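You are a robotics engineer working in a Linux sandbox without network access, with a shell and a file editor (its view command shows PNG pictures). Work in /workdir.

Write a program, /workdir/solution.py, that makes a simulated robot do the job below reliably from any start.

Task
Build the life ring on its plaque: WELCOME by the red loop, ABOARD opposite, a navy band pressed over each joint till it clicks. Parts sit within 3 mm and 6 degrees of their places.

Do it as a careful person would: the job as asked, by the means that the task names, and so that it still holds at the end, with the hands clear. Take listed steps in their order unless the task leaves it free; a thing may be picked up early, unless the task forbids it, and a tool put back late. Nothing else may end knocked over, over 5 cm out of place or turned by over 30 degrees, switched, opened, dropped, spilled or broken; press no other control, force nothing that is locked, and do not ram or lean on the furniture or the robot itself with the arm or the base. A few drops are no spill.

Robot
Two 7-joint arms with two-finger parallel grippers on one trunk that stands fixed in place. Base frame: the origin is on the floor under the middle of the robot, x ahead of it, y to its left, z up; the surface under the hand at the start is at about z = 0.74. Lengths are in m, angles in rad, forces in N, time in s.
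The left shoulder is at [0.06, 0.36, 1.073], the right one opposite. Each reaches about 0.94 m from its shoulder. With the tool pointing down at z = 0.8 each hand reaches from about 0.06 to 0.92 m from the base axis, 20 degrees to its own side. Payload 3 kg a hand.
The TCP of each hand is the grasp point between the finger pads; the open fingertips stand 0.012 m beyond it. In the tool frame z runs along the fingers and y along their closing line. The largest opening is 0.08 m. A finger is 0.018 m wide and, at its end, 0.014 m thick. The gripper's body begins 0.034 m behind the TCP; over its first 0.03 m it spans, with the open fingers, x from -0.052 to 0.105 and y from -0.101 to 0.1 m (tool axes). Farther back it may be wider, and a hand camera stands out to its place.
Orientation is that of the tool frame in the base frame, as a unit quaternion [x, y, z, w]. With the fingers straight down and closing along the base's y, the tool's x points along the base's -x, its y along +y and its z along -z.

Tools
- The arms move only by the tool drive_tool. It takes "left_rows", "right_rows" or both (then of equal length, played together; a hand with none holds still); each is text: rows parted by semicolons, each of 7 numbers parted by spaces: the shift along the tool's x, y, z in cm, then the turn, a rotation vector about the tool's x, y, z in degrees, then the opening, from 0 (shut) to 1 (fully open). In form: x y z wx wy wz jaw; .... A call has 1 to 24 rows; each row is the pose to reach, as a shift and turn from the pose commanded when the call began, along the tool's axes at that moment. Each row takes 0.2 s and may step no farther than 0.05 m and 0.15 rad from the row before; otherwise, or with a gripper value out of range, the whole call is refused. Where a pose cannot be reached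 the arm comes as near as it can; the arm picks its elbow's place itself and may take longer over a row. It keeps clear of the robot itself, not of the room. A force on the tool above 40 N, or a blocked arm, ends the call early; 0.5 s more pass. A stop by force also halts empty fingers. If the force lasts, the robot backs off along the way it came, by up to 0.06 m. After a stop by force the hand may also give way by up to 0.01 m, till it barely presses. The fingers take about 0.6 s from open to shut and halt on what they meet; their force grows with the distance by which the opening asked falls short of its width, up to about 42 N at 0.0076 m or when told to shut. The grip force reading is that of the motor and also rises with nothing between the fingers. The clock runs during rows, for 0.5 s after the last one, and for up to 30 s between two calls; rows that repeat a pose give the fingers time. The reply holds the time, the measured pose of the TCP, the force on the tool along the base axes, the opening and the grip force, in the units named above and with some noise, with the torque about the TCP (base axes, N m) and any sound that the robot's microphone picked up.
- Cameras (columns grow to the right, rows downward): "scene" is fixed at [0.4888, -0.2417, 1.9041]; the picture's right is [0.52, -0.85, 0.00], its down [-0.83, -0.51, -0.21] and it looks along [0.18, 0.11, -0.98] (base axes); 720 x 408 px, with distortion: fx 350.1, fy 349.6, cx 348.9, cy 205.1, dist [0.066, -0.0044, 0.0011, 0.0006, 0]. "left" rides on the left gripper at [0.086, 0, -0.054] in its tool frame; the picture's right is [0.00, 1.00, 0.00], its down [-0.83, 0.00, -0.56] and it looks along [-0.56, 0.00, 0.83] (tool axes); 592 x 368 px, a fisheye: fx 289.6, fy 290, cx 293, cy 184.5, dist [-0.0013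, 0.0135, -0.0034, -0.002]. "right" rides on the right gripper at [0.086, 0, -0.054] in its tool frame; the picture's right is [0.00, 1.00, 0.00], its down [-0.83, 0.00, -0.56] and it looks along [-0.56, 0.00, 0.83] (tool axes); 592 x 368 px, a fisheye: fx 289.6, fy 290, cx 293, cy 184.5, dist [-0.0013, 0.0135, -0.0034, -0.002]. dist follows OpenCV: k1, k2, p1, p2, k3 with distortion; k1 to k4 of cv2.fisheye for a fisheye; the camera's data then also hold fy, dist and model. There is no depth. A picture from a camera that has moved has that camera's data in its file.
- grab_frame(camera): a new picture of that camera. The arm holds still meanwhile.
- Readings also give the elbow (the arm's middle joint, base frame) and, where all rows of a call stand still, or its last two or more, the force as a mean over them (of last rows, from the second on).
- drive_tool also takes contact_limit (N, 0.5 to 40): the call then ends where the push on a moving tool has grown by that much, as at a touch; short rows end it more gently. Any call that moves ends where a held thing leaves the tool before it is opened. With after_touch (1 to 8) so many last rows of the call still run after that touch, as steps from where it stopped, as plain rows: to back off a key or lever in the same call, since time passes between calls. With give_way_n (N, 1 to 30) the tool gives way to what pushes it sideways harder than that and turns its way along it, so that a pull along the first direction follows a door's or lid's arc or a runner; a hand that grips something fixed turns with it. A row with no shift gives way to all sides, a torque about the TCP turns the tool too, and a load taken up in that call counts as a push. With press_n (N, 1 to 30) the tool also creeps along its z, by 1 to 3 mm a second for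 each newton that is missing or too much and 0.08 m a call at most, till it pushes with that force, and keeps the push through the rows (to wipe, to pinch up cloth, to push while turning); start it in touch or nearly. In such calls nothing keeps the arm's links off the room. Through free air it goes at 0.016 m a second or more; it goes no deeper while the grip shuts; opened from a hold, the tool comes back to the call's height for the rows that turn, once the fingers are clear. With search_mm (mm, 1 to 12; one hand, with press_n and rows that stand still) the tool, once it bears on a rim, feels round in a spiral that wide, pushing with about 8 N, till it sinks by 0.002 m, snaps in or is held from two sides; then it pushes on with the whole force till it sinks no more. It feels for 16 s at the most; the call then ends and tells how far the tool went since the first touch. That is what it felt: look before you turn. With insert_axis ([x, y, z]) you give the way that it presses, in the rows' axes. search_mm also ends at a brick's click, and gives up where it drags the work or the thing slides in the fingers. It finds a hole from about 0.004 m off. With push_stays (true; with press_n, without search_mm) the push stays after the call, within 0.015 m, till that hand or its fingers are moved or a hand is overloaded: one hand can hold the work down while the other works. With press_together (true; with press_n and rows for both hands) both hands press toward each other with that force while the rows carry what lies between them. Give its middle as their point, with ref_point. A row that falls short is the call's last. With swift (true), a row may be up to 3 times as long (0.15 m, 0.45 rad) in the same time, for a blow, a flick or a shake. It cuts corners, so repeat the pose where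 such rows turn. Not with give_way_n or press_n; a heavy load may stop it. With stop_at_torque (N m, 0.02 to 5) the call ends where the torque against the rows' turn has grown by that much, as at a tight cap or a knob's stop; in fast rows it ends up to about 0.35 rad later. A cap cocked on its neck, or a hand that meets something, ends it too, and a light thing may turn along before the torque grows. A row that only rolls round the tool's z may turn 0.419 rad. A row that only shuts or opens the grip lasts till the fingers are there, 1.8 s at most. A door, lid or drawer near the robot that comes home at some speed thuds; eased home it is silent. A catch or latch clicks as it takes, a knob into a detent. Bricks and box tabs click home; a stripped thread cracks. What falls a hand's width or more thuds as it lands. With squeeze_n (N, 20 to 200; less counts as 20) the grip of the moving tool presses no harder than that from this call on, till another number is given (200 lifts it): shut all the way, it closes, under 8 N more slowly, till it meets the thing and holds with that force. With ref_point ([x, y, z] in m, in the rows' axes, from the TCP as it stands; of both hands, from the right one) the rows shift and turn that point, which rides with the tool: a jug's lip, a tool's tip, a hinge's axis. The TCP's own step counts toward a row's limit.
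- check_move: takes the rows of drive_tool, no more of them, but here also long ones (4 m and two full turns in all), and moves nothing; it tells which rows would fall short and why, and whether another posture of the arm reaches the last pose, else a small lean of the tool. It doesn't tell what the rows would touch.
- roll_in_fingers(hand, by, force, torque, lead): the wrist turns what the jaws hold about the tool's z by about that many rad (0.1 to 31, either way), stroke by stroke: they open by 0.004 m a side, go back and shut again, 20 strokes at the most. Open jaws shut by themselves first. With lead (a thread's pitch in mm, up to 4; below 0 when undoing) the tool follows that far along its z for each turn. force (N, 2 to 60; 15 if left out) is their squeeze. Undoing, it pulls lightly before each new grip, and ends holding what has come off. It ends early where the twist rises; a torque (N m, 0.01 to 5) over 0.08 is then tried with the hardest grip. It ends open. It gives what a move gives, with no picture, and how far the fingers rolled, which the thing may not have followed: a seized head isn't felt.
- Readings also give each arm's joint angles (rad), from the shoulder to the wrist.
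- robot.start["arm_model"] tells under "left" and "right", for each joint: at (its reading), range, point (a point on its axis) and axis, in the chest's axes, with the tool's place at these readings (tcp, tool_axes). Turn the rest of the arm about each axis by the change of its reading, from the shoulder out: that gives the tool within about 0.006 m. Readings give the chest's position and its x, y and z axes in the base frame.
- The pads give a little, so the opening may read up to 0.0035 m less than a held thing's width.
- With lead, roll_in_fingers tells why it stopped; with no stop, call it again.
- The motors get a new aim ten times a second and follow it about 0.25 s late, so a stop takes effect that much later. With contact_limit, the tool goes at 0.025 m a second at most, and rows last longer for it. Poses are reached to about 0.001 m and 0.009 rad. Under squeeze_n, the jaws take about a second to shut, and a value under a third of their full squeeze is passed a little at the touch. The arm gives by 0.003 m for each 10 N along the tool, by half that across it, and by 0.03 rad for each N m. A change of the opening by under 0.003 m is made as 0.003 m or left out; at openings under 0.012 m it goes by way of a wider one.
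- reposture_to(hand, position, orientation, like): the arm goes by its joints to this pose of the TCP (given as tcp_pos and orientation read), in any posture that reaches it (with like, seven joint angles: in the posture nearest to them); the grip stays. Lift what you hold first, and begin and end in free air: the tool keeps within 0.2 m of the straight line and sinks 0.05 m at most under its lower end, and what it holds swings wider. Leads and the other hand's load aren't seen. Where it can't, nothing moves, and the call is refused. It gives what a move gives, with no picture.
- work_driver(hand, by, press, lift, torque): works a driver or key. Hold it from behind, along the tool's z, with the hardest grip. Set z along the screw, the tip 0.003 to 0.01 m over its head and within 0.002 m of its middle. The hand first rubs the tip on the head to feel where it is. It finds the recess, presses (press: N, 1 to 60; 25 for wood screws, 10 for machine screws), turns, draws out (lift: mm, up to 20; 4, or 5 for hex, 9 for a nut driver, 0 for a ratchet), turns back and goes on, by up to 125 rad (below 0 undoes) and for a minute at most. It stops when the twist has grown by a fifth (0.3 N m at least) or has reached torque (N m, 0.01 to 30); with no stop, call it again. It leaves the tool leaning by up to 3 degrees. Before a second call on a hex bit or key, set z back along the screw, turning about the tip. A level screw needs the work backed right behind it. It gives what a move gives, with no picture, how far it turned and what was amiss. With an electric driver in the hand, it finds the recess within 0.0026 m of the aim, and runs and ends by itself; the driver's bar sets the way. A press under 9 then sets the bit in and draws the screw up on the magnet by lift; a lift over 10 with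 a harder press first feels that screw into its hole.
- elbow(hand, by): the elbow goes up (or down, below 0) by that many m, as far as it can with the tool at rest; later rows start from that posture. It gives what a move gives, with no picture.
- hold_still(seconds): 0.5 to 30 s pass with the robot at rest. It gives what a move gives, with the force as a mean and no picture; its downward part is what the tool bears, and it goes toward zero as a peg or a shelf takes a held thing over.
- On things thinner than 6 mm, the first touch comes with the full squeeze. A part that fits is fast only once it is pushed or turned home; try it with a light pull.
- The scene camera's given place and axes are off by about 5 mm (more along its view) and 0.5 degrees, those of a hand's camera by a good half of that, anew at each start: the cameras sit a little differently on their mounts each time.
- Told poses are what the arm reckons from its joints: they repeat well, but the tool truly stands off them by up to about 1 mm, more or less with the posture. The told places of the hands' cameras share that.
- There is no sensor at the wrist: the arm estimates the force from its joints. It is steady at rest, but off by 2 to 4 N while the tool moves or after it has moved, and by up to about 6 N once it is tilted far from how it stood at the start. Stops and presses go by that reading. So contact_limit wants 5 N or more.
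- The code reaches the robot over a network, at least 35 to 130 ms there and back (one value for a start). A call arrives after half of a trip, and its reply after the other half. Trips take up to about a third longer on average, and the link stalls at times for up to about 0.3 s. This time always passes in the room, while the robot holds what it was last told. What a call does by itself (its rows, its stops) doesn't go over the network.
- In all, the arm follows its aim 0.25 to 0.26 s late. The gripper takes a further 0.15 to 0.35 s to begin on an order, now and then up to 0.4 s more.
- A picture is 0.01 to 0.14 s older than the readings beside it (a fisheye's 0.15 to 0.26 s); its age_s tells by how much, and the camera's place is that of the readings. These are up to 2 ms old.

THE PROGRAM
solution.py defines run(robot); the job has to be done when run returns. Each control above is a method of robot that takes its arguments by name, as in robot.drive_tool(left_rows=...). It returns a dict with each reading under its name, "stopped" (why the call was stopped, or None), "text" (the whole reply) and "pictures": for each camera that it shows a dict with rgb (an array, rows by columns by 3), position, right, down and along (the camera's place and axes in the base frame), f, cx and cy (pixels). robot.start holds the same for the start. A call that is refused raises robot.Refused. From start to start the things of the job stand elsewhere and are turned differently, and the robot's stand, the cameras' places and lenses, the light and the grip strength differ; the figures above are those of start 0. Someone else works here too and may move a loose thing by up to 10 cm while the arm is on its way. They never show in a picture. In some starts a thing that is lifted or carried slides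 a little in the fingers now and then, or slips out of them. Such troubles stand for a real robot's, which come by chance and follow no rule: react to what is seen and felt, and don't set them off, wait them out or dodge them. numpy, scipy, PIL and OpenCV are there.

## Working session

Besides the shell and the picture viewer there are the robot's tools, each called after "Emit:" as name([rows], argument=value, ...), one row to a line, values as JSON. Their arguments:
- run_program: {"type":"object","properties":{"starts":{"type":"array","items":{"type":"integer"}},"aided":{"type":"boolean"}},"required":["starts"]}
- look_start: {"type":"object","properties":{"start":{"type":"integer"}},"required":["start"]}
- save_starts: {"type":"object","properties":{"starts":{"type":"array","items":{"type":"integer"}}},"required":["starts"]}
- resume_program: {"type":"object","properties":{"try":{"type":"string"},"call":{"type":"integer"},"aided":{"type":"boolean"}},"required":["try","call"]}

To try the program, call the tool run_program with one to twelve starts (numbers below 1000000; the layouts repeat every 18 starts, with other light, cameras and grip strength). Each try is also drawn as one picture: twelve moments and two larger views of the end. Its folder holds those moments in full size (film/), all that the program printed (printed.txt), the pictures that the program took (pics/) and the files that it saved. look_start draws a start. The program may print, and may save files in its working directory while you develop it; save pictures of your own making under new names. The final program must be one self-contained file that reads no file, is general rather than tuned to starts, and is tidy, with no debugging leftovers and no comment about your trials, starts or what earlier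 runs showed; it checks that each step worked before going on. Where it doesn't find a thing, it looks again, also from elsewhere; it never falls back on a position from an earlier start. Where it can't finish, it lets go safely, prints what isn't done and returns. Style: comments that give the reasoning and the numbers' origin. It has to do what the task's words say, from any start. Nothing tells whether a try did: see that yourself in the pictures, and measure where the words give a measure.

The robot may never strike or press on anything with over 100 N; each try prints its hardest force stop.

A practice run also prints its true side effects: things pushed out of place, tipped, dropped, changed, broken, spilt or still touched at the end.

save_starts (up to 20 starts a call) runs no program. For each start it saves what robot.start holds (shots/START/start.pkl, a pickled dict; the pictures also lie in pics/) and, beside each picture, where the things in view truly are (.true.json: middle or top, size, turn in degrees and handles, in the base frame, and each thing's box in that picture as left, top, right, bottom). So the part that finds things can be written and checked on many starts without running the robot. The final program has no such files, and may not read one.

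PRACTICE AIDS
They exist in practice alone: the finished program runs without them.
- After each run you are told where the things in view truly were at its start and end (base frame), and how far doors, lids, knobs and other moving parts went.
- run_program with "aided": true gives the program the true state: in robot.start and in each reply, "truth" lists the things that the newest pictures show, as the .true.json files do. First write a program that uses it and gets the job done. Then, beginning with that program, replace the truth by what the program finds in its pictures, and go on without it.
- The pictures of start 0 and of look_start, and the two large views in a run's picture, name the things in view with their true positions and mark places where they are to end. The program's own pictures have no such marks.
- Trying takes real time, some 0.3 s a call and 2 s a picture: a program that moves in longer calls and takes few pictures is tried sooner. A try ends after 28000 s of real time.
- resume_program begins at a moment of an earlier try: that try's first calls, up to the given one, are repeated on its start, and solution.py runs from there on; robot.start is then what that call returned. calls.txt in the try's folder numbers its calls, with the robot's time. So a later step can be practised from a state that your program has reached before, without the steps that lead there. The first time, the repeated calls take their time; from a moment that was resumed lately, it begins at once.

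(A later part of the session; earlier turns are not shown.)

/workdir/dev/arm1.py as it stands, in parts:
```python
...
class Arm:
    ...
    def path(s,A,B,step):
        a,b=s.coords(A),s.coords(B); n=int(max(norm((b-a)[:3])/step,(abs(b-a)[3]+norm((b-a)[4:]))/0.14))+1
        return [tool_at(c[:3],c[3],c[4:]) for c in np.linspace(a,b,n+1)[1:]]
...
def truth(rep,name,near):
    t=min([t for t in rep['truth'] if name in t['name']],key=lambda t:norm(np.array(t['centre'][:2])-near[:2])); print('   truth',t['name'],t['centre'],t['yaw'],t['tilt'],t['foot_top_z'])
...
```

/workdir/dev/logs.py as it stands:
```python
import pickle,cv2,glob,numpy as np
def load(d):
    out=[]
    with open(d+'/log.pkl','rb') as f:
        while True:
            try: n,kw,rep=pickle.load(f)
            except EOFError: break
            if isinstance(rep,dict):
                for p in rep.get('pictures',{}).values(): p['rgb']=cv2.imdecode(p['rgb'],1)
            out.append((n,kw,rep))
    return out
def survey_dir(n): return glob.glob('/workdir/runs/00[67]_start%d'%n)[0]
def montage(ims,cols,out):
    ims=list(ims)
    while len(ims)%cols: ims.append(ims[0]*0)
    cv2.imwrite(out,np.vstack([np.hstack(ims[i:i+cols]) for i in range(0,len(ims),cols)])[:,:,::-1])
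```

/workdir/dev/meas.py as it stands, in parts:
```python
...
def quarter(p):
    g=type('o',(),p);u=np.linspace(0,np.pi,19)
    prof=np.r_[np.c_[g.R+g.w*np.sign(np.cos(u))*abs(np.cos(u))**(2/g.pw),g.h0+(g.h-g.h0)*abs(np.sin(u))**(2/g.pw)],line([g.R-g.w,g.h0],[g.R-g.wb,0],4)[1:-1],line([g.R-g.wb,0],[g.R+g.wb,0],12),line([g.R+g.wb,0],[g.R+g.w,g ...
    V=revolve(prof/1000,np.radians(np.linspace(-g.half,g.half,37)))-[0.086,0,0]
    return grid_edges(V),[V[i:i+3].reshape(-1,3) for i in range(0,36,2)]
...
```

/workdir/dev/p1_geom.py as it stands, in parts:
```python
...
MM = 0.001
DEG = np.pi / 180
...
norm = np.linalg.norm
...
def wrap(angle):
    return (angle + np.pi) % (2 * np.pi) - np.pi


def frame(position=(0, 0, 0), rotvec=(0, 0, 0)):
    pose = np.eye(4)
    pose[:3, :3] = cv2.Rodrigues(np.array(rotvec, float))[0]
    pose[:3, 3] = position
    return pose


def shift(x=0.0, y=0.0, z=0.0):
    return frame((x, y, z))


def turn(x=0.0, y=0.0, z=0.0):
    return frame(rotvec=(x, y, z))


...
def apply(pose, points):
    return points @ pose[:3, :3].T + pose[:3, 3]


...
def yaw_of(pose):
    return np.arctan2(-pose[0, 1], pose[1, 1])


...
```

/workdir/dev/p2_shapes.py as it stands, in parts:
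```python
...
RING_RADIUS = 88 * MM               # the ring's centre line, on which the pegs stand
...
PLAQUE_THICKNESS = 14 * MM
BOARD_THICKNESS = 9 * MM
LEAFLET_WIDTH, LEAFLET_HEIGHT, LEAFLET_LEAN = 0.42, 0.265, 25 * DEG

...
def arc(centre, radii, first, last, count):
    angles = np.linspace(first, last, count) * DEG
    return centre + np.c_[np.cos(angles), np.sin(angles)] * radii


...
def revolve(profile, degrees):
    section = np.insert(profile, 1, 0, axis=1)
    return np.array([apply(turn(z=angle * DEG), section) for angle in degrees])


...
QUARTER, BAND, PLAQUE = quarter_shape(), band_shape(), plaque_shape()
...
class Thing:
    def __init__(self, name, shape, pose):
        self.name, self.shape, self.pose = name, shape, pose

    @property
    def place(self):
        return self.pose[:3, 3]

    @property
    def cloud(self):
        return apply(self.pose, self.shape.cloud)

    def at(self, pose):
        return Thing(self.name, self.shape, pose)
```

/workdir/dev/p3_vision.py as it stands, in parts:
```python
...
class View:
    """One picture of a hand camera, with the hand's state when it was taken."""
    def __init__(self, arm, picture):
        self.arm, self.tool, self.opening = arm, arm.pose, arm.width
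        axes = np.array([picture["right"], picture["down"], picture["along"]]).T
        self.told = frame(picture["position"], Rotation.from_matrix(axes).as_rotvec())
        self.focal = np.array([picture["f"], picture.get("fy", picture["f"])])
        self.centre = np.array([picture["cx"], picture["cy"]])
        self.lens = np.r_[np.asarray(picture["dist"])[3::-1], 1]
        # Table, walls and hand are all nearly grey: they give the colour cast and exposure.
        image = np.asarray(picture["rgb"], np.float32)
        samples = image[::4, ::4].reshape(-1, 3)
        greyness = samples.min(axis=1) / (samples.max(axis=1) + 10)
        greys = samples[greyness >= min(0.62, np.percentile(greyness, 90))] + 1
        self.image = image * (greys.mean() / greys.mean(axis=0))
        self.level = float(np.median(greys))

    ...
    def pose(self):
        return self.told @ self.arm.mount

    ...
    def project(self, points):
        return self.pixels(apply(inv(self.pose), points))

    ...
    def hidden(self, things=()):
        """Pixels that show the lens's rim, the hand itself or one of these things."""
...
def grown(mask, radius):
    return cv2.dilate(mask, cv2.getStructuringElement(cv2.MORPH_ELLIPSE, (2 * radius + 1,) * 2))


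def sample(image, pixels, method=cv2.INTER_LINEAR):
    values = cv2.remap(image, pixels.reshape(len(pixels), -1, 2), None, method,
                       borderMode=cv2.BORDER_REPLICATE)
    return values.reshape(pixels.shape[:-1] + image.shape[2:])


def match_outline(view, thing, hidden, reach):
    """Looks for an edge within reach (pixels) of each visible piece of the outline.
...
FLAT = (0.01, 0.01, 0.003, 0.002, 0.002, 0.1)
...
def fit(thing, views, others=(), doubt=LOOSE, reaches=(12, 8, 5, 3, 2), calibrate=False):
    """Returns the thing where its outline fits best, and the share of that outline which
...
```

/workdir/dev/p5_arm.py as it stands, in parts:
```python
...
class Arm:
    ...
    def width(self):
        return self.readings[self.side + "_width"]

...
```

View /workdir/tmp/a.png

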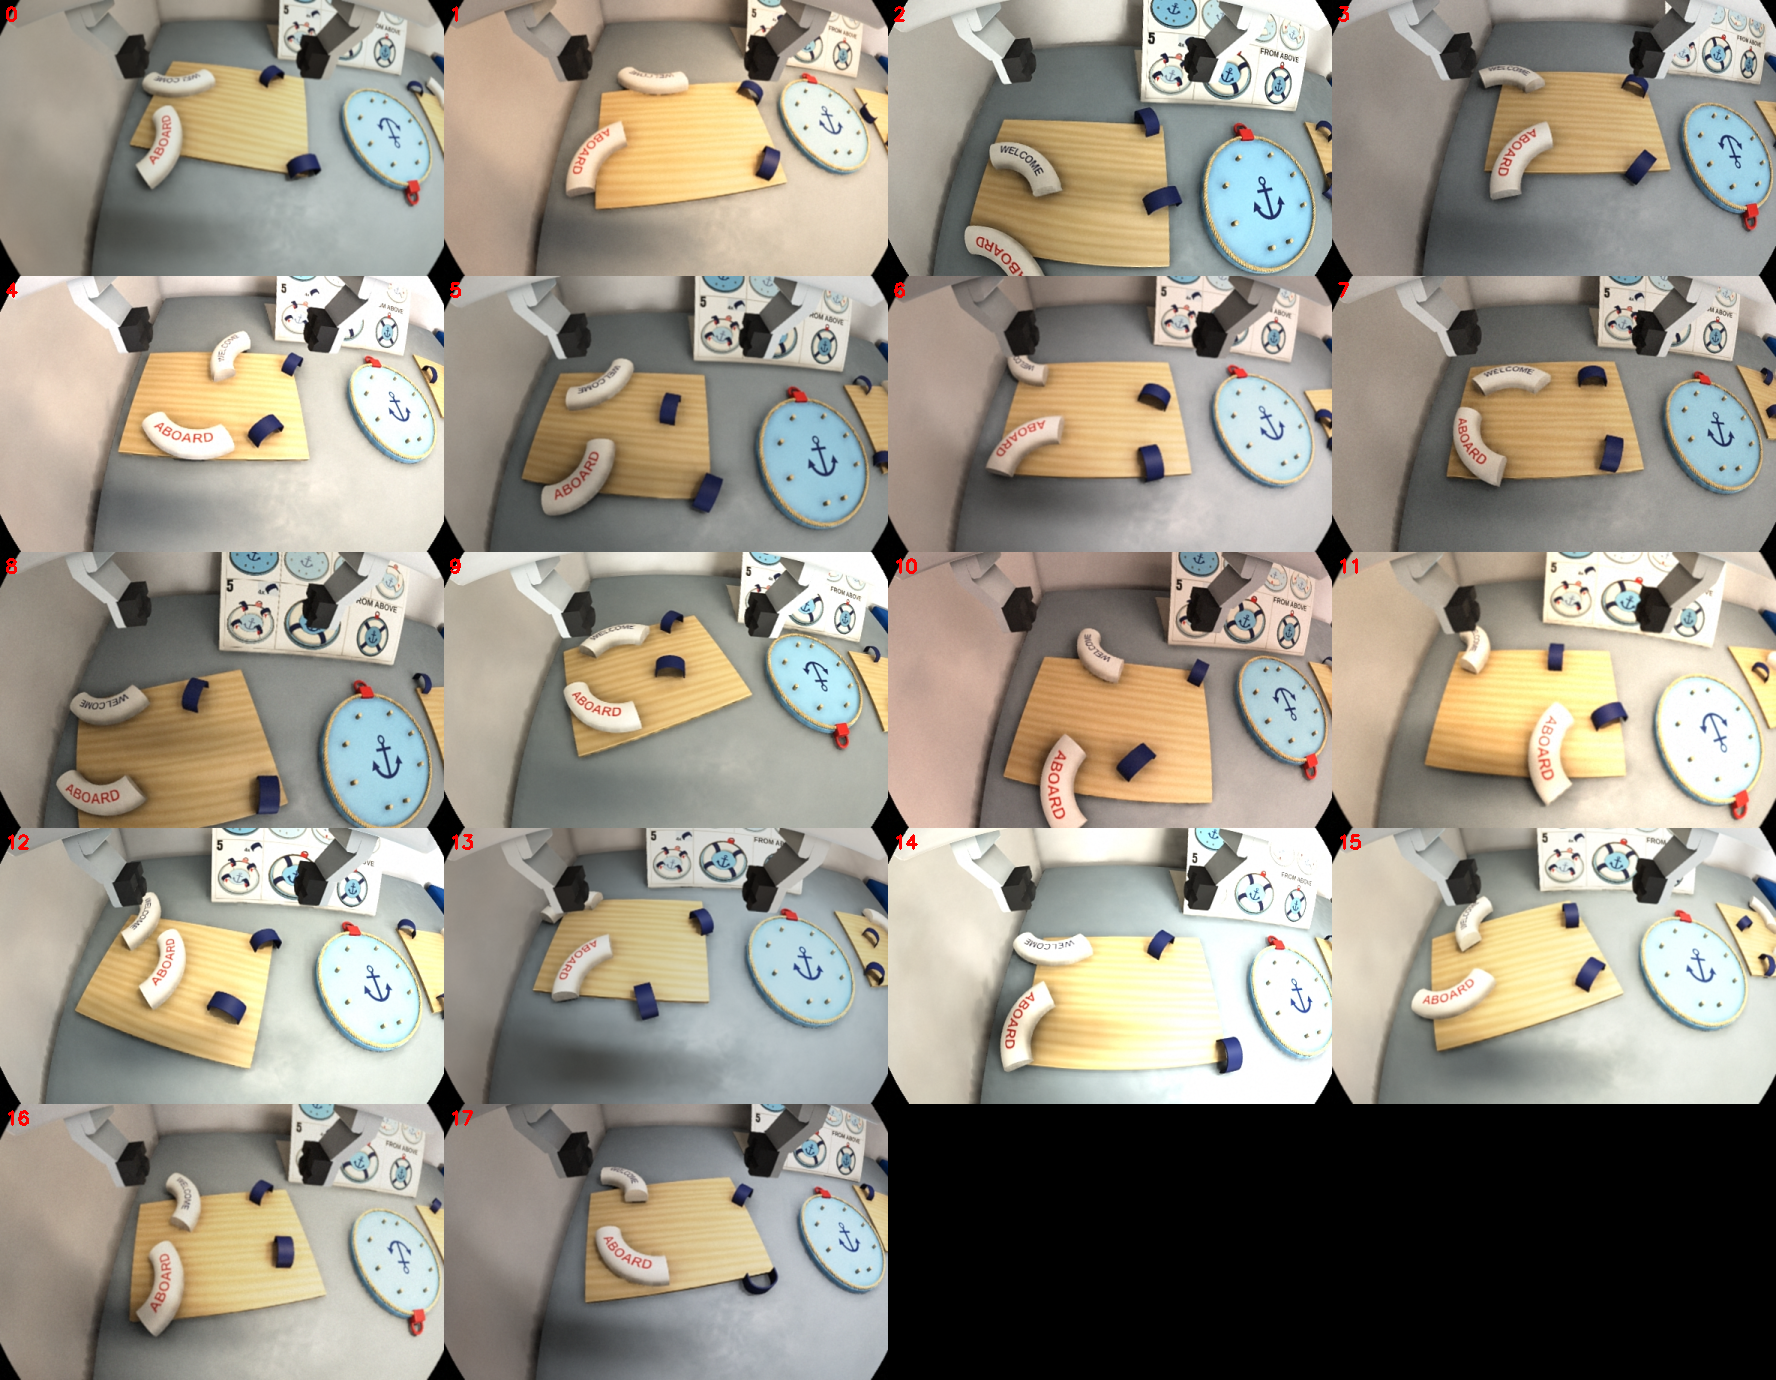

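View /workdir/tmp/b.png

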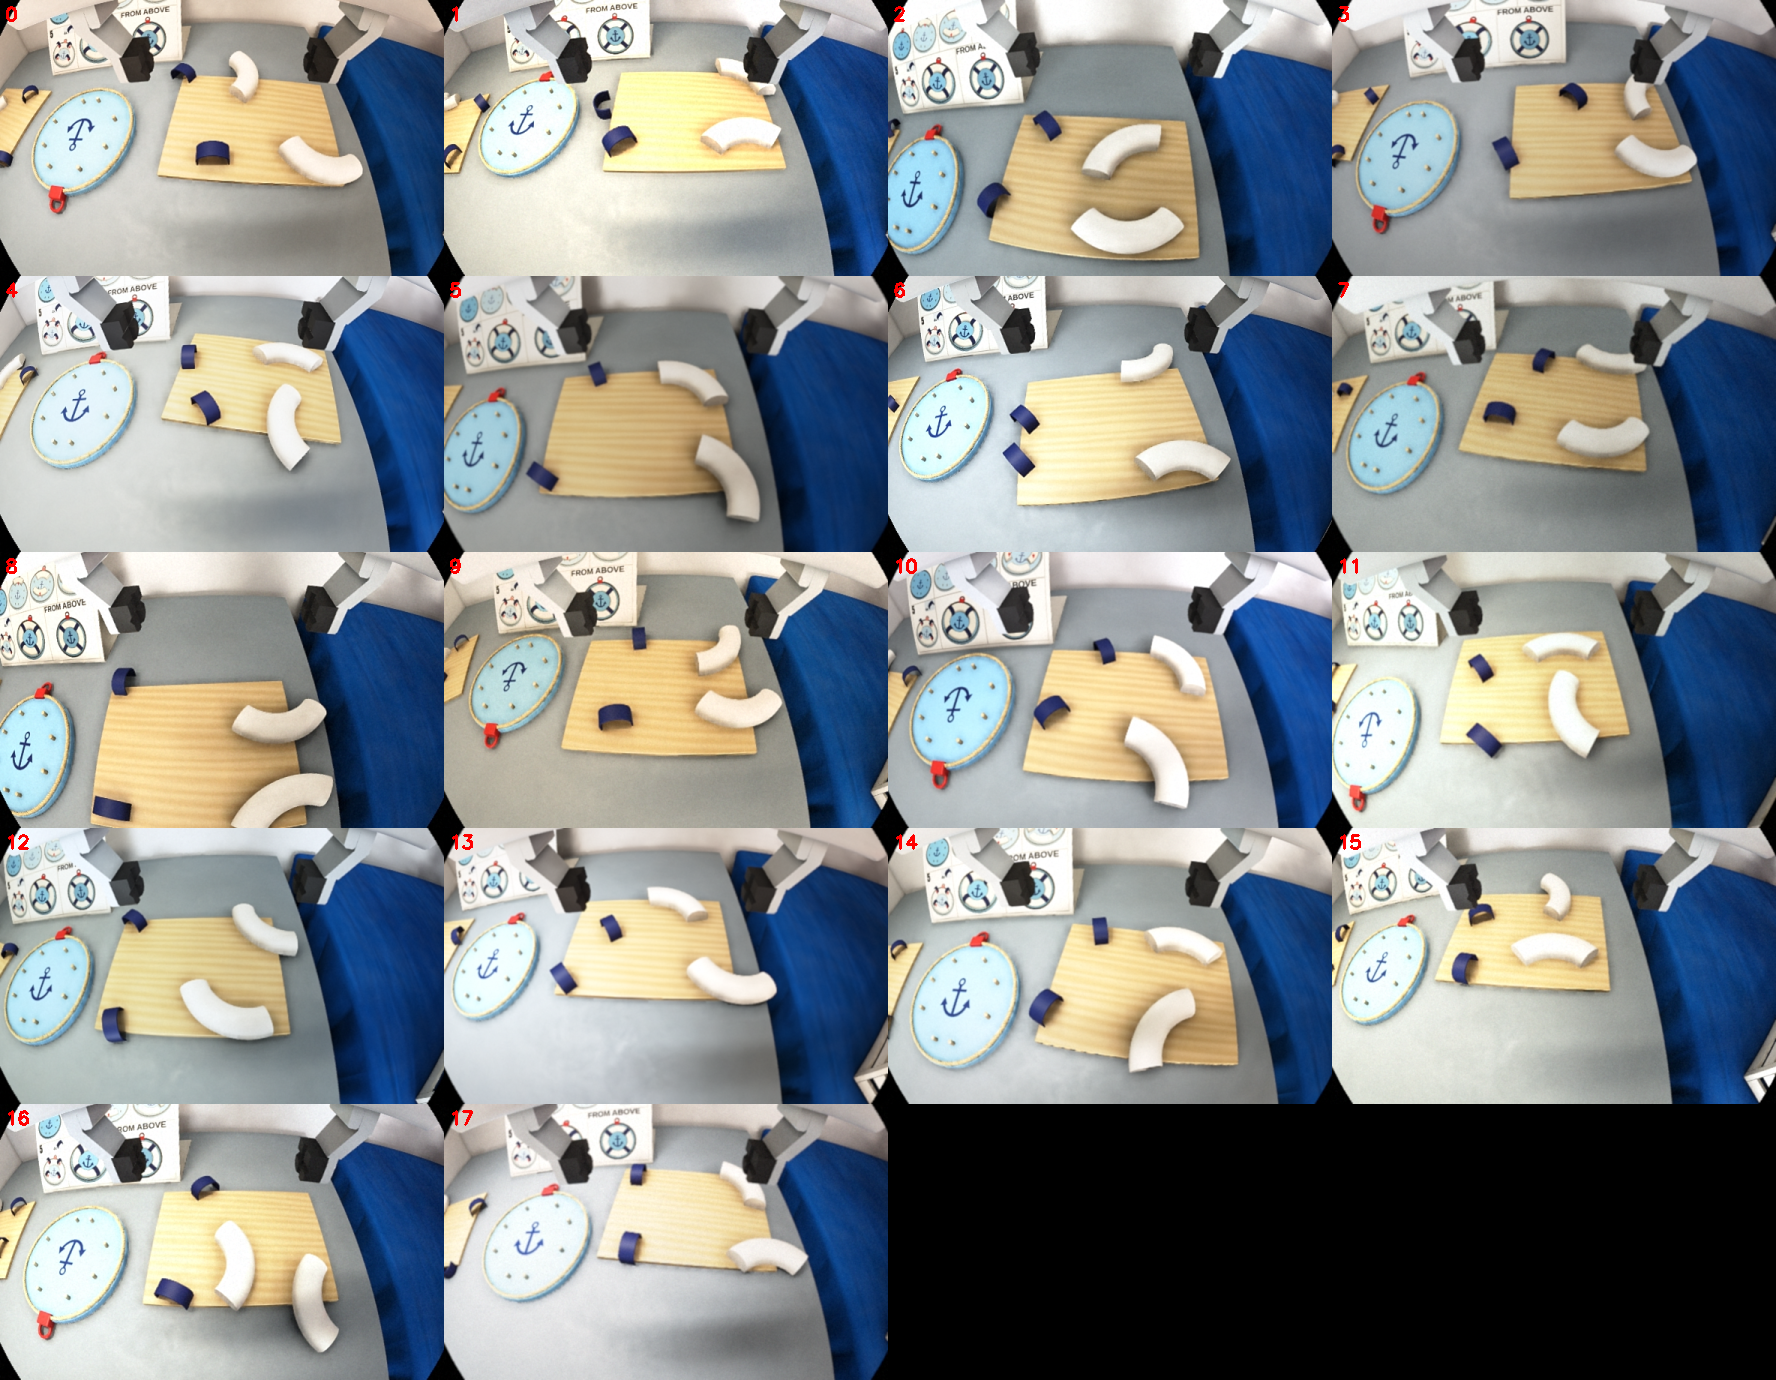

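```bash
cd /workdir && cat > dev/env.py <<'EOF'
# offline harness: exec modules, build views from logs
import sys,json,time,glob; sys.path.insert(0,'/workdir/dev')
from logs import *
for _f in sorted(glob.glob('/workdir/dev/p[1-9]_*.py')): exec(compile(open(_f).read(),_f,'exec'))
class NoRobot:
    class Refused(Exception): pass
def views_of(d):
    L=load(d); rd=dict(L[0][2]); arms={s:Arm(NoRobot,s,rd) for s in ('left','right')}; V=[]
    for i,(n,k,r) in enumerate(L):
        if not isinstance(r,dict): continue
        if n=='grab_frame':
            if k['camera'] in arms:
                v=View(arms[k['camera']],r['pictures'][k['camera']]); v.truth=r.get('truth'); v.rgb=r['pictures'][k['camera']]['rgb']; v.n=i; V.append(v)
        else: rd.update(r)
    return arms,V
def truth_things(V):
    out={}
    for v in V:
        for t in v.truth or []: out[(t['name'],round(t['centre'][0],2),round(t['centre'][1],2))]=t
    return list(out.values())
def draw(view,things,scale=2,col=(0,255,0)):
    im=cv2.resize(view.rgb,None,fx=scale,fy=scale,interpolation=cv2.INTER_CUBIC)
    for t in things:
        m,pl,w,f=match_outline(view,t,view.hidden([o for o in things if o is not t and t.shape is PLAQUE]),2)
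        if len(m):
            for p,ff in zip(view.project(apply(t.pose,m)),f): cv2.circle(im,tuple(int(x) for x in np.round((p+.5)*scale-.5)),1,col if ff else (255,0,255),-1)
    return im[::-1,::-1].copy()
EOF
cat > tmp/t1.py <<'EOF'
exec(open('/workdir/dev/env.py').read())
xs=np.arange(1.25,0.25,-0.0035); ys=np.arange(0.78,-0.76,-0.0035)
G=np.stack(np.meshgrid(xs,ys,[0.74],indexing='ij'),-1)[:,:,0]
ims=[]
for s in range(18):
    arms,V=views_of(survey_dir(s)); acc=0;W=0
    for v in V:
        px=v.project(G); ok=sample(v.hidden(),px,cv2.INTER_NEAREST)==0
        w=ok/norm(G-v.pose[:3,3],axis=-1)**8
        acc=acc+sample(v.image,px)*w[...,None]; W=W+w
    im=np.clip(acc/np.maximum(W,1e-9)[...,None],0,255).astype(np.uint8)
    for x in (0.4,0.5): im[int((1.25-x)/.0035),::8]=(255,0,0)
    cv2.putText(im,str(s),(5,20),0,.6,(255,0,0),2); ims.append(im)
print(V[0].truth[0])
montage(ims,4,'tmp/a.png')
EOF
python3 tmp/t1.py
```

```text
{'name': 'round plaque', 'centre': [0.746, -0.06, 0.753], 'size': [0.256, 0.293, 0.027], 'yaw': -88.0, 'tilt': 0, 'foot_top_z': [0.74, 0.767]}
```

View /workdir/tmp/a.png

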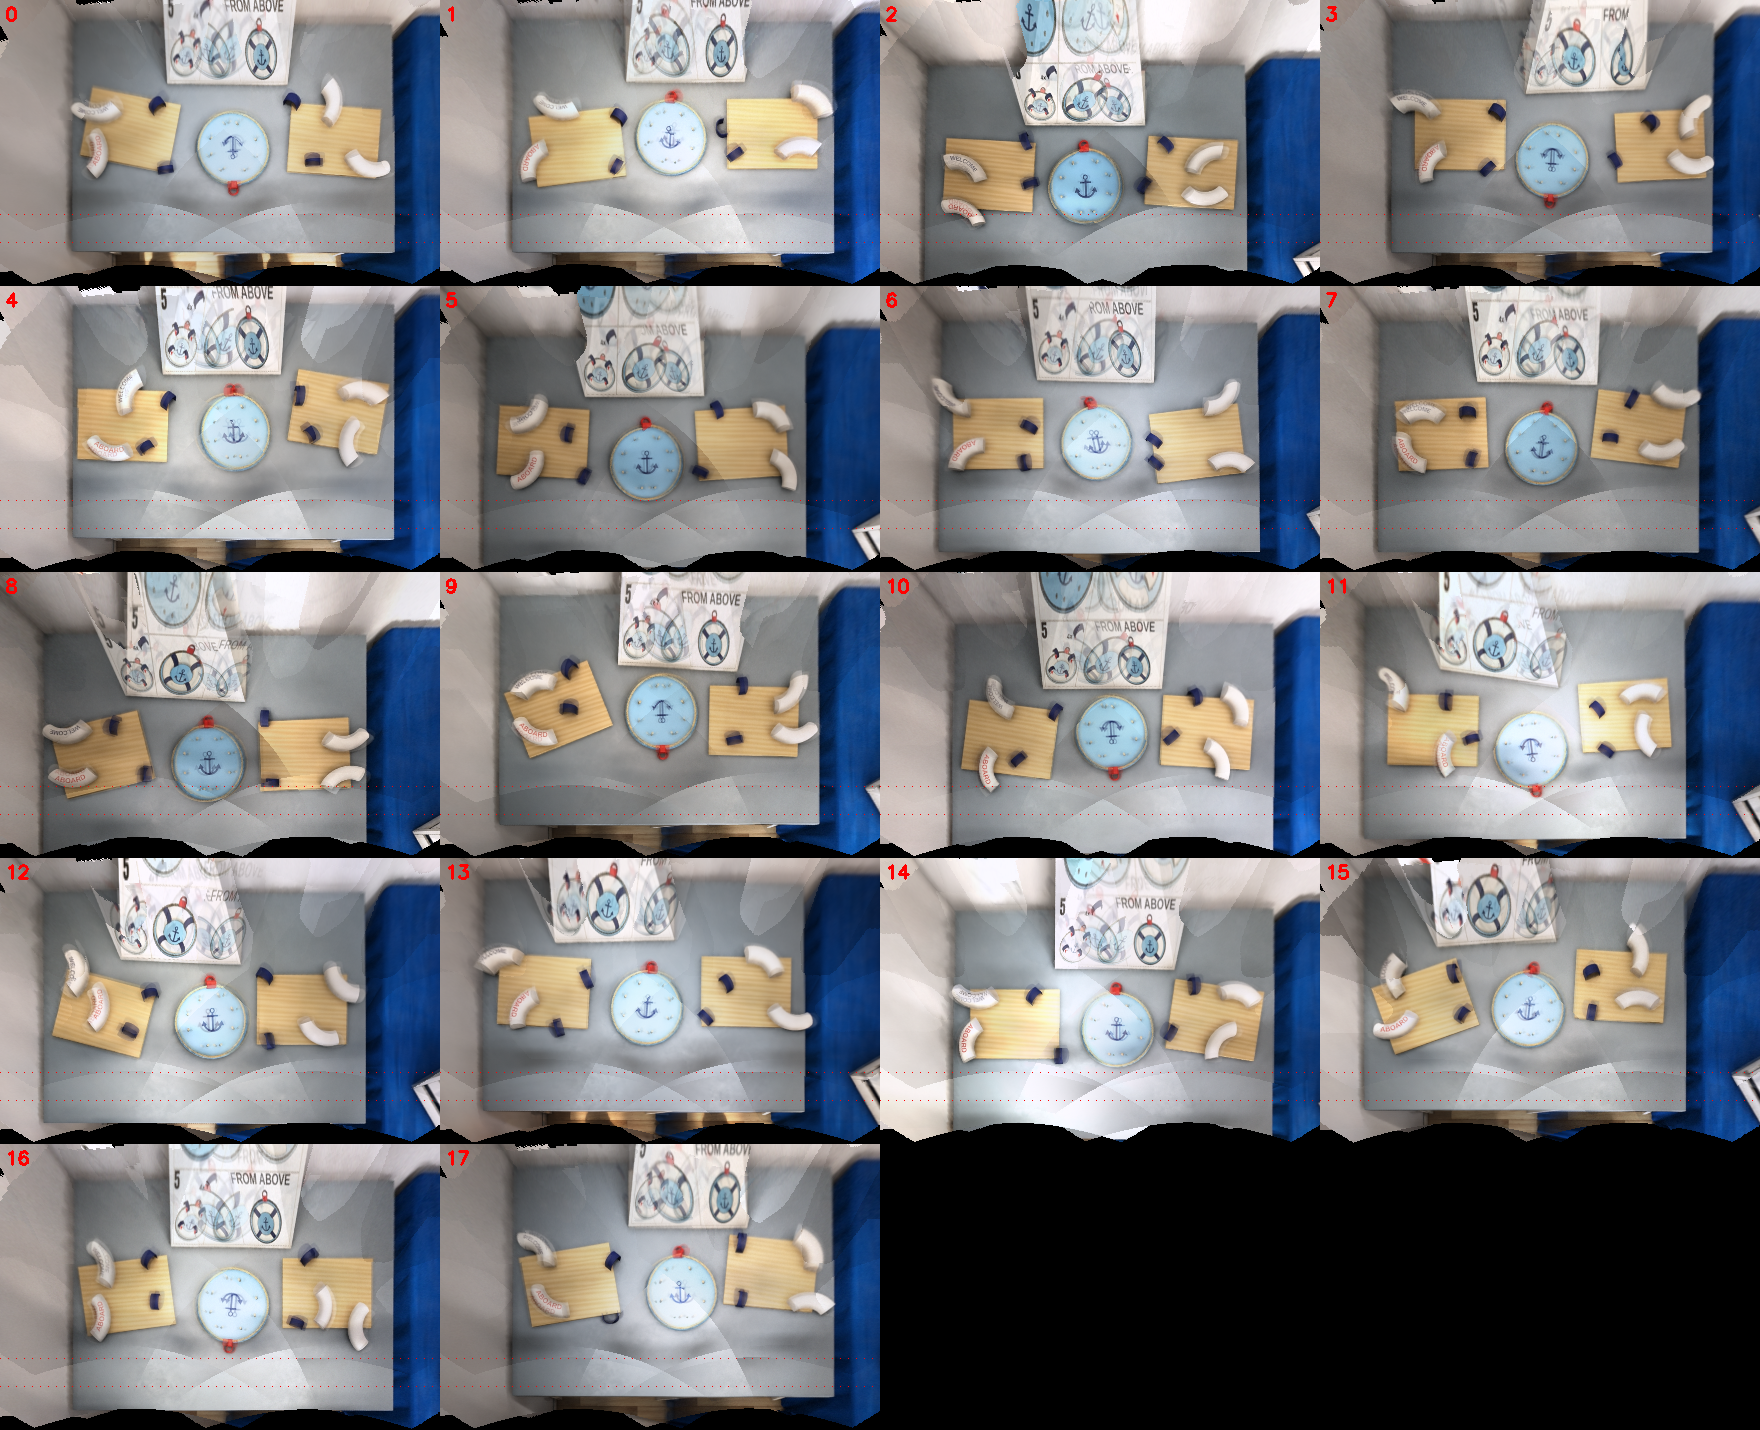

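```bash
cd /workdir
cat > tmp/t2.py <<'EOF'
exec(open('/workdir/dev/env.py').read())
ims=[]
for s,i in ((14,2),(14,4),(1,6),(8,2),(17,4),(10,4),(11,8),(3,7)):
    arms,V=views_of(survey_dir(s)); v=V[i]
    im=cv2.GaussianBlur(v.image,(0,0),1.0); r,g,b=np.moveaxis(im,2,0)
    navy=np.clip(((b-g)/(b+15)-0.08)/0.12,0,1)*(g-r<0.25*(b-r)+5)
    dark=(g<0.33*v.level)*(g-r<0.25*(b-r)+5)*(r-b<5)
    wood=np.clip(((g-b)/(g+15)-0.10)/0.1,0,1)
    red=np.clip(((r-g)/(r+15)-0.25)/0.2,0,1)
    ims+= [np.clip(v.image,0,255).astype(np.uint8)[::-1,::-1], (np.dstack([np.maximum(red,dark*.6),wood,navy])*255*(1-.6*v.hidden()[...,None])+v.hidden()[...,None]*60).astype(np.uint8)[::-1,::-1]]
montage([cv2.resize(i,None,fx=.8,fy=.8,interpolation=cv2.INTER_AREA) for i in ims],4,'tmp/a.png')
EOF
python3 tmp/t2.py
```

```text
(no output)
```

View /workdir/tmp/a.png

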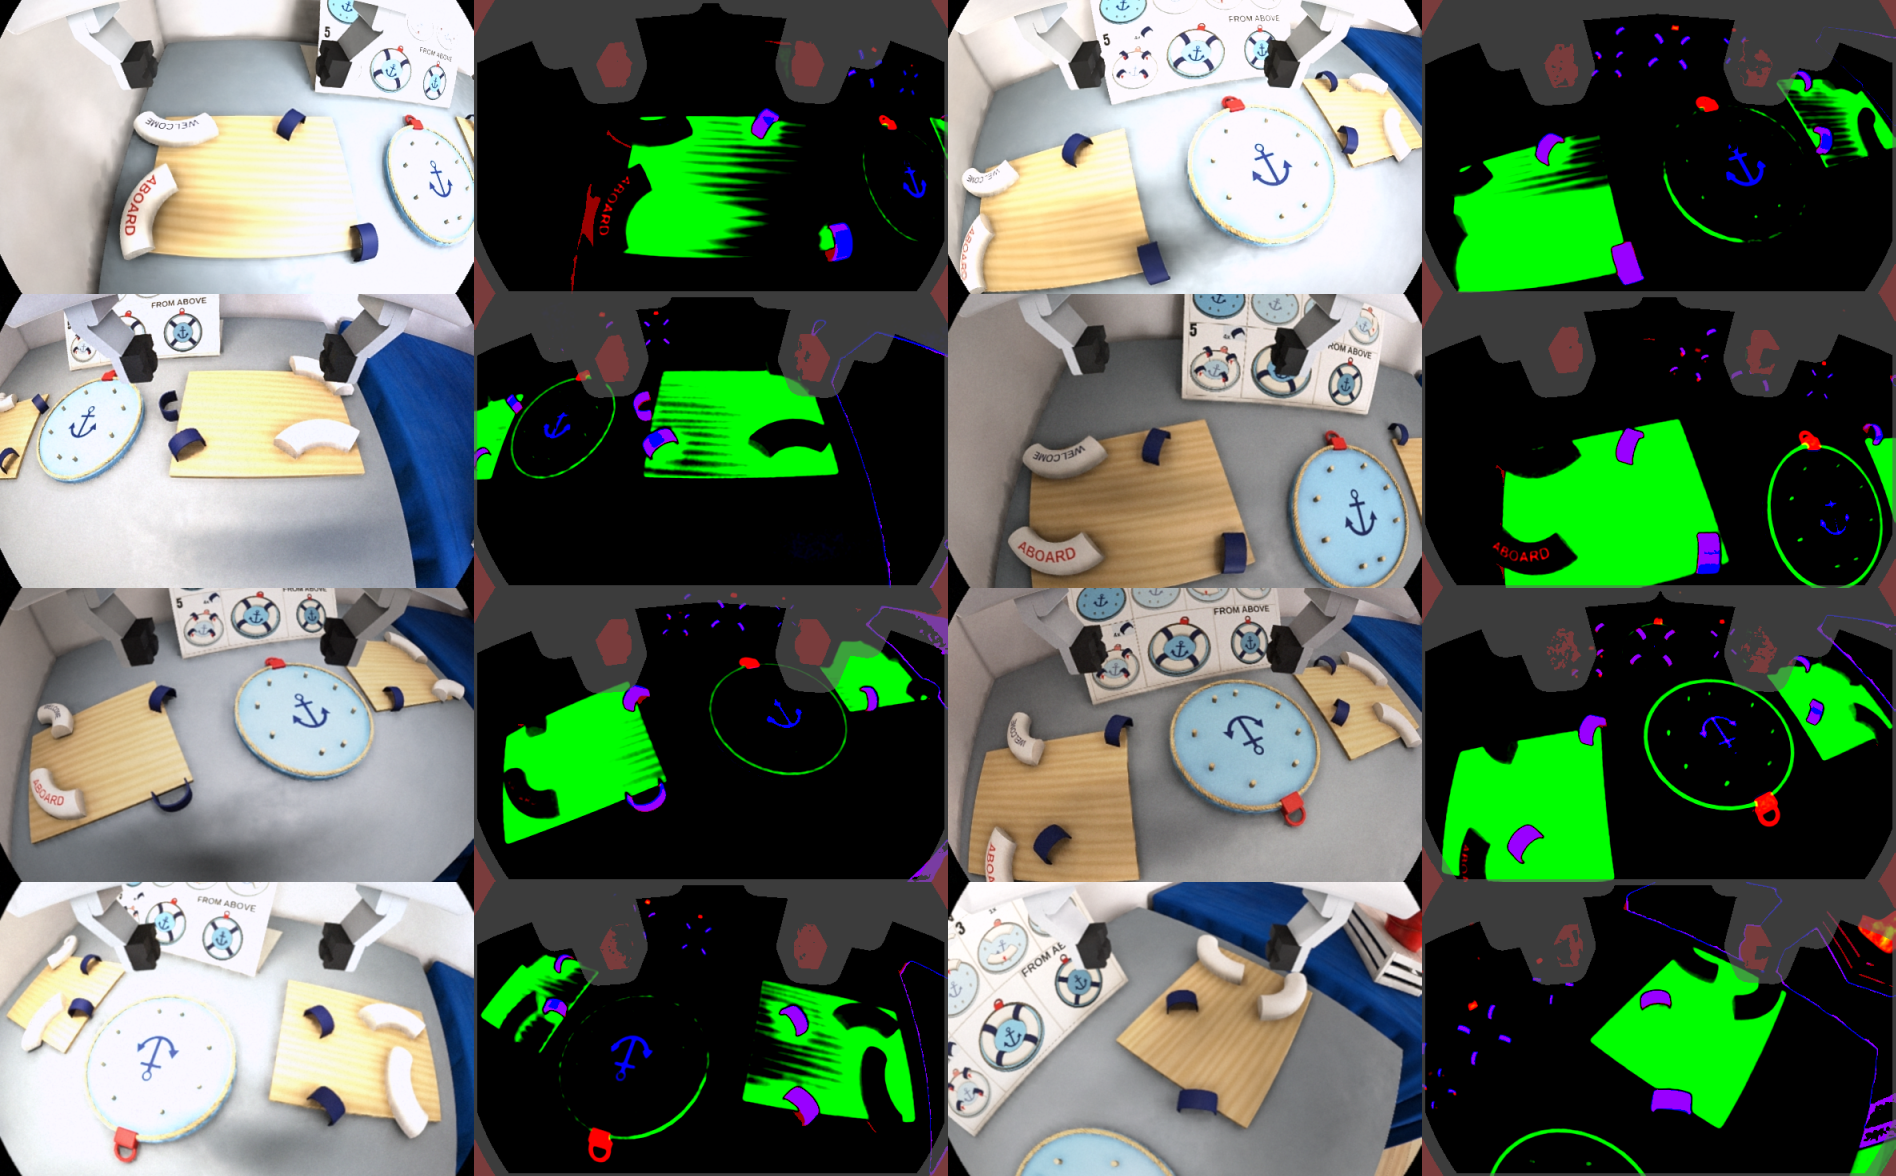

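```bash
cd /workdir && python3 - <<'EOF'
import re
s=open('dev/p3_vision.py').read()
old=s[s.index("        # Table, walls and hand are all nearly grey"):s.index("    @property\n    def pose(self):\n        return self.told")]
new='''        # Table, walls and hand are all nearly grey, so they give the colour cast.
        image = np.asarray(picture["rgb"], np.float32)
        samples = image[::4, ::4].reshape(-1, 3)
        greyness = samples.min(axis=1) / (samples.max(axis=1) + 10) * (samples.max(axis=1) < 250)
        grey = samples[greyness >= min(0.62, np.percentile(greyness, 90))].mean(axis=0) + 1
        gains = grey.mean() / grey
        self.image = np.minimum(image * gains, 255 * gains.min())      # glare stays white

'''
s=s.replace(old,new); open('dev/p3_vision.py','w').write(s)
s=open('dev/p2_shapes.py').read()
s=s.replace("BOARD_THICKNESS = 9 * MM\n","BOARD_DEPTH, BOARD_WIDTH, BOARD_THICKNESS = 0.24, 0.31, 9 * MM\n")
open('dev/p2_shapes.py','w').write(s)
EOF
cat > dev/p4_find.py <<'EOF'
# --------------------------------------------------------------------------------------
# Finding: the pictures are laid out as seen from above and searched by colour and form
# --------------------------------------------------------------------------------------

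CELL = 2.5 * MM
GRID = np.moveaxis(np.mgrid[0.3:1.15:CELL, -0.75:0.75:CELL], 0, 2)      # more than the arms reach


def ramp(value, low, high):
    return np.clip((value - low) / (high - low), 0, 1)


# Colours are told by ratios, which hold in light and shade; 15 levels damp the grain.

def navy(image):
    r, g, b = np.moveaxis(image, -1, 0)
    return ramp((b - g) / (b + 15), 0.06, 0.18) * (g - r < 0.25 * (b - r) + 5)


def blue(image):
    r, _, b = np.moveaxis(image, -1, 0)
    return ramp((b - r) / (b + 15), 0, 1)


def red(image):
    r, g, _ = np.moveaxis(image, -1, 0)
    return ramp((r - g) / (r + 15), 0.28, 0.45)


def wood(image):
    _, g, b = np.moveaxis(image, -1, 0)
    return ramp((g - b) / (g + 15), 0.05, 0.13)


def lightness(image):
    return np.log(image.min(axis=-1) + 15)


def disc(width):
    return cv2.getStructuringElement(cv2.MORPH_ELLIPSE, (int(width / CELL) | 1,) * 2)


def light_bars(image):
    """What is lighter than its surroundings and under 0.08 m wide, lettering filled in."""
    light = cv2.morphologyEx(lightness(image), cv2.MORPH_CLOSE, disc(0.012))
    return ramp(cv2.morphologyEx(light, cv2.MORPH_TOPHAT, disc(0.08)), 0.02, 0.3) ** 0.5


def blue_strokes(image):
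    return ramp(cv2.morphologyEx(blue(image), cv2.MORPH_TOPHAT, disc(0.018)), 0.04, 0.15)


def step(values, axis, width):
    """By how much the values rise along an axis, between strips of that width."""
    cells = round(width / CELL)
    kernel = np.r_[-np.ones(cells), 0, np.ones(cells)][None] / cells
    return cv2.filter2D(values, -1, kernel if axis else kernel.T)


def paper_edge(image):
    return np.clip(step(lightness(image), 0, 0.005) / 0.1, -1, 1) * (1 - grown(wood(image), 4))


def wall_foot(image):
    """The table's grey is bluish, the wall's warm."""
    r, _, b = np.moveaxis(cv2.blur(image, (1, 9)), -1, 0)
    warmth = step((r - b) / (r + b + 15), 1, 0.01)
    return np.clip(warmth / 0.12, -1, 1) * (abs(warmth) < 0.2)


def seen(views, points, measure):
    """The mean of a measure of the colours at these points; near pictures count most."""
    total, weights = 0, 1e-3
    for view in views:
        pixels = view.project(points)
        weight = (1 - sample(view.hidden(), pixels, cv2.INTER_NEAREST)) \
            * ramp(norm(points - view.pose[:3, 3], axis=-1), 0.75, 0.3) ** 2
        total = total + weight * measure(sample(cv2.blur(view.image, (3, 3)), pixels))
        weights = weights + weight
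    return np.float32(total / weights)


def chart(views, height, measure):
    return seen(views, np.insert(GRID, 2, height, axis=2), measure)


def patch(x, y):
    return np.mgrid[x[0]:x[1]:1.7 * MM, y[0]:y[1]:1.7 * MM, 0:1].reshape(3, -1).T


def likely_poses(zones, degrees, height, count, apart=0.04):
    """Slides and turns a pattern over the charts and returns its best poses.
    A zone is (chart, points in the pattern's frame, weight of the chart's mean there)."""
    half = int(max(norm(points, axis=1).max() for _, points, _ in zones) / CELL) + 2
    scores = np.zeros((len(degrees), *GRID.shape[:2]), np.float32)
    for score, angle in zip(scores, degrees):
        for values, points, weight in zones:
            kernel = np.zeros((2 * half + 1,) * 2, np.float32)
            cells = np.round(apply(turn(z=angle * DEG), points)[:, :2] / CELL).astype(int) + half
            np.add.at(kernel, tuple(cells.T), weight / len(points))
            score += cv2.filter2D(values, -1, kernel, borderType=cv2.BORDER_CONSTANT)
    best, poses = scores.max(axis=0), []
    for _ in range(count):
        row, column = np.unravel_index(best.argmax(), best.shape)
        angle = degrees[scores[:, row, column].argmax()]
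        poses.append(frame((*GRID[row, column], height), (0, 0, angle * DEG)))
        best[norm(GRID - GRID[row, column], axis=2) < apart] = -np.inf
    return poses


def nearest_views(views, place, count=4):
    """The pictures that show this place from nearest by."""
    def distance(view):
        hidden = sample(view.hidden(), view.project(place[None]), cv2.INTER_NEAREST)[0]
        return norm(view.pose[:3, 3] - place) + 0.2 * hidden
    return sorted(views, key=distance)[:count]


def find_wall(views, table):
    """The foot of the wall at the table's left end; its y axis points into the wall."""
    zone = chart(views, table, wall_foot), patch((-0.35, 0.35), (-0.002, 0.003)), 1
    return likely_poses([zone], range(-4, 5, 2), table, 1)[0]


def find_leaflet(views, table):
    """The middle of the leaflet's lower edge; it leans back along its x axis."""
    half = LEAFLET_WIDTH / 2
    zone = chart(views, table, paper_edge), patch((-0.003, 0.004), (-half, half)), 1
    return likely_poses([zone], range(-20, 21), table, 1)[0]


def find_boards(views, table):
    values = chart(views, table + BOARD_THICKNESS, wood)
    area = patch((-BOARD_DEPTH / 2, BOARD_DEPTH / 2), (-BOARD_WIDTH / 2, BOARD_WIDTH / 2))
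    return likely_poses([(values, area, 1)], range(-90, 90, 3), table, 2, BOARD_WIDTH)


def find_plaque(views, table, others=()):
    """Looks for the anchor with the red loop over it; returns the plaque and its score."""
    face = table + PLAQUE_THICKNESS
    anchor = PLAQUE.edges[norm(PLAQUE.edges[:, 0], axis=1) < 0.05, 0]
    zones = [(chart(views, face, blue_strokes), anchor, 2),
             (chart(views, face + 0.008, red), patch((0.118, 0.14), (-0.014, 0.014)), 1)]
    fits = [fit(Thing("plaque", PLAQUE, pose), nearest_views(views, pose[:3, 3], 1), others, FLAT)
            for pose in likely_poses(zones, range(0, 360, 5), face, 3)]
    return max(fits, key=lambda result: result[1])


def find_quarters(views, table, others):
    """Returns (quarter, score) for each light, curved bar."""
    values = chart(views, table + 0.022, light_bars)
    area = patch((-0.08, 0.05), (-0.11, 0.11))
    radius = norm(area + (RING_RADIUS, 0, 0), axis=1)
    beyond = np.maximum(abs(radius - RING_RADIUS) - QUARTER.width / 2,
                        (abs(np.arcsin(area[:, 1] / radius)) - np.pi / 4) * radius)
    zones = [(values, area[beyond < 0], 1), (values, area[abs(beyond - 0.013) < 0.007], -1)]
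    found = []
    for pose in likely_poses(zones, range(0, 360, 8), table + BOARD_THICKNESS, 12):
        near = nearest_views(views, pose[:3, 3])
        rough, _ = fit(Thing("quarter", QUARTER, pose), near, others, reaches=(12, 10, 8))
        found.append(fit(rough, near, others, reaches=(8, 5, 3, 2)))
    return found


def find_bands(views, table, others):
    """Returns (band, score) for each navy patch: standing, on its side or on its back."""
    values = chart(views, table + 0.025, navy)
    points = BAND.cloud[np.r_[0:13:2, 14:25:2, 39:52:2]]
    centring = shift(*-points.mean(axis=0))
    rests = [turn(z=yaw * DEG) @ turn(x=tip * DEG) @ centring
             for tip, span in ((0, 180), (90, 360), (180, 180)) for yaw in range(0, span, 12)]
    bodies = np.array([apply(rest, points) for rest in rests])
    # Each patch's surroundings are carved into cells that are navy from all sides.
    cells = np.moveaxis(np.mgrid[-26:27, -26:27, -10:30], 0, 3)
    middles = np.mgrid[-8:9, -8:9, 4:20:2].reshape(3, -1).T
    covered = middles[:, None, None] + np.round(bodies / CELL).astype(int) - cells[0, 0, 0]
    found = []
    for spot in likely_poses([(values, patch((-0.02, 0.02), (-0.02, 0.02)), 1)], [0], table, 8):
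        near = nearest_views(views, spot[:3, 3])
        solid = seen(near, spot[:3, 3] + cells * CELL, navy)
        scores = solid[tuple(np.moveaxis(covered, -1, 0))].mean(axis=2)
        fits = []
        for rest in np.argsort(-scores.max(axis=0))[:4]:
            if scores[:, rest].max() > 0.4:
                pose = spot @ shift(*middles[scores[:, rest].argmax()] * CELL) @ rests[rest]
                fits.append(fit(Thing("band", BAND, pose), near, others, reaches=(6, 4, 3, 2)))
        found += sorted(fits, key=lambda result: result[1])[-1:]
    return found


def lettering(quarter, views):
    """How much print a quarter's top bears, and how red that print is."""
    profile = arc((RING_RADIUS, 11 * MM), (22 * MM, 17 * MM), 50, 130, 25)
    top = revolve(profile, np.linspace(-32, 32, 90)) - (RING_RADIUS, 0, 0)
    top, near = apply(quarter.pose, top), nearest_views(views, quarter.place, 2)

    def ink(image, channel):
        paper = cv2.morphologyEx(image[..., channel], cv2.MORPH_CLOSE, np.ones((13, 1), np.uint8))
        return 1 - (image[..., channel] + 1) / (paper + 1)

    return [seen(near, top, lambda image: ink(image, channel)).mean() for channel in (0, 1, 2)]


EOF
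cat > tmp/t3.py <<'EOF'
exec(open('/workdir/dev/env.py').read())
cv2.setNumThreads(1)
for s in map(int,sys.argv[1:]):
    arms,V=views_of(survey_dir(s)); T=truth_things(V); t0=time.time()
    w=find_wall(V,0.74); l=find_leaflet(V,0.74); B=find_boards(V,0.74); p,sc=find_plaque(V,0.74)
    e=chart(V,0.74,lambda im:-step(blue(im),1,0.005)); re=GRID[0,e[:,:100].sum(0).argmax(),1]
    tl=[t for t in T if t['name']=='leaflet']; tp=[t for t in T if t['name']=='round plaque'][0]
    a=(tp['yaw']+90)*DEG; c=np.array(tp['centre'][:2])-0.0185*np.array([np.cos(a),np.sin(a)])
    o='%2d wall %.3f %.0f (width %.3f) plaque %.2f err %s %.1f z %.4f'%(s,w[1,3],yaw_of(w)/DEG,w[1,3]-re,sc,np.round((p.place[:2]-c)/MM),wrap(yaw_of(p.pose)-a)/DEG,p.place[2])
    if tl:
        a=(tl[0]['yaw']+90)*DEG; c=np.array(tl[0]['centre'][:2])-0.0965*np.array([np.cos(a),np.sin(a)]); o+=' leaflet %s %.0f'%(np.round((l[:2,3]-c)/MM),wrap(yaw_of(l)-a)/DEG)
    for b in B:
        t=min([t for t in T if 'board' in t['name']],key=lambda t:norm(t['centre']-b[:3,3])); o+=' board %s %.0f'%(np.round((b[:2,3]-t['centre'][:2])/MM),yaw_of(b)/DEG-t['yaw']-90)
    print(o,'%.1fs'%(time.time()-t0),flush=True)
EOF
export OMP_NUM_THREADS=1; python3 tmp/t3.py 0 1 2 3 4 5 6 7 8 > tmp/o1 2>&1 & python3 tmp/t3.py 9 10 11 12 13 14 15 16 17 >tmp/o2 2>&1; wait; cat tmp/o1 tmp/o2
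```

```text
 0 wall 0.528 -0 (width 1.127) plaque 0.98 err [-1. -4.] 0.1 z 0.7510 leaflet [ 1. -1.] -1 board [-4.  1.] 1 board [-1.  1.] -1 4.5s
 1 wall 0.528 -0 (width 1.125) plaque 0.86 err [-4. -2.] 0.6 z 0.7538 leaflet [9. 0.] -2 board [ 0. -0.] -1 board [-2.  3.] 0 4.4s
 2 wall -0.515 -0 (width -0.013) plaque 0.93 err [-3. -1.] -0.2 z 0.7520 leaflet [-1. -3.] 0 board [-2. -4.] 0 board [-1. -2.] 1 4.4s
 3 wall 0.530 -0 (width 1.125) plaque 0.99 err [2. 1.] -0.5 z 0.7504 leaflet [ 4. -6.] -1 board [-2.  1.] 0 board [-2.  3.] -1 4.1s
 4 wall -0.588 -0 (width 0.012) plaque 1.00 err [-6.  3.] -0.0 z 0.7601 leaflet [11.  2.] 0 board [2. 0.] 2 board [-1.  3.] 0 4.3s
 5 wall -0.512 -0 (width -0.010) plaque 0.98 err [1. 1.] -0.2 z 0.7515 leaflet [ 239. -428.] -1 board [-1.  2.] 0 board [-0. -1.] 0 4.4s
 6 wall -0.535 -0 (width 0.012) plaque 0.99 err [-3. -3.] -0.9 z 0.7549 leaflet [5. 3.] 0 board [ 0. -6.] -1 board [-2.  2.] -1 4.8s
 7 wall 0.578 -0 (width 1.123) plaque 0.99 err [ 1. -1.] -0.3 z 0.7543 leaflet [ 1. -2.] -1 board [-9.  5.] -2 board [ 1. -3.] 0 4.4s
 8 wall -0.515 -0 (width -0.013) plaque 0.97 err [ 0. -3.] -0.6 z 0.7559 leaflet [ 250. -408.] 3 board [-0.  1.] 1 board [ 0. -4.] 1 4.5s
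 9 wall 0.573 -0 (width 1.120) plaque 0.98 err [-1. -0.] -0.0 z 0.7524 leaflet [-556. -496.] -3 board [-4.  3.] 1 board [-9. -4.] -1 4.4s
10 wall 0.528 -0 (width 1.127) plaque 1.00 err [-4. -1.] -0.2 z 0.7547 leaflet [ 0. -0.] 0 board [-5. -1.] 1 board [-3.  3.] 0 4.4s
11 wall -0.510 -0 (width -0.008) plaque 0.97 err [-4. -0.] -0.5 z 0.7571 leaflet [ 260. -334.] 9 board [-3.  0.] 1 board [-4.  1.] -1 4.2s
12 wall 0.627 -0 (width 1.130) plaque 0.99 err [ 4. -0.] -0.3 z 0.7551 leaflet [ 255. -403.] 1 board [3. 3.] 0 board [3. 1.] -1 4.1s
13 wall -0.508 -0 (width -0.005) plaque 0.98 err [-3.  3.] 0.4 z 0.7559 leaflet [1. 4.] -1 board [-2.  2.] 0 board [-9.  3.] -2 4.2s
14 wall 0.522 -0 (width 1.120) plaque 0.97 err [ 0. -0.] -0.2 z 0.7534 leaflet [233. 373.] 0 board [-2.  2.] -1 board [-5. -2.] 0 4.4s
15 wall 0.627 -0 (width 1.130) plaque 0.95 err [-0. -0.] -0.2 z 0.7570 leaflet [10.  6.] 0 board [-1. -2.] 1 board [-6.  1.] 0 4.4s
16 wall 0.525 -0 (width 1.123) plaque 0.99 err [1. 3.] 0.0 z 0.7538 leaflet [ 4. -2.] 0 board [-3. -1.] -2 board [-1.  1.] 0 4.3s
17 wall -0.610 -0 (width -0.012) plaque 0.82 err [-3. -1.] -0.5 z 0.7527 leaflet [ 6. -5.] -1 board [ 0. -3.] -1 board [-3.  3.] 0 4.1s
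```

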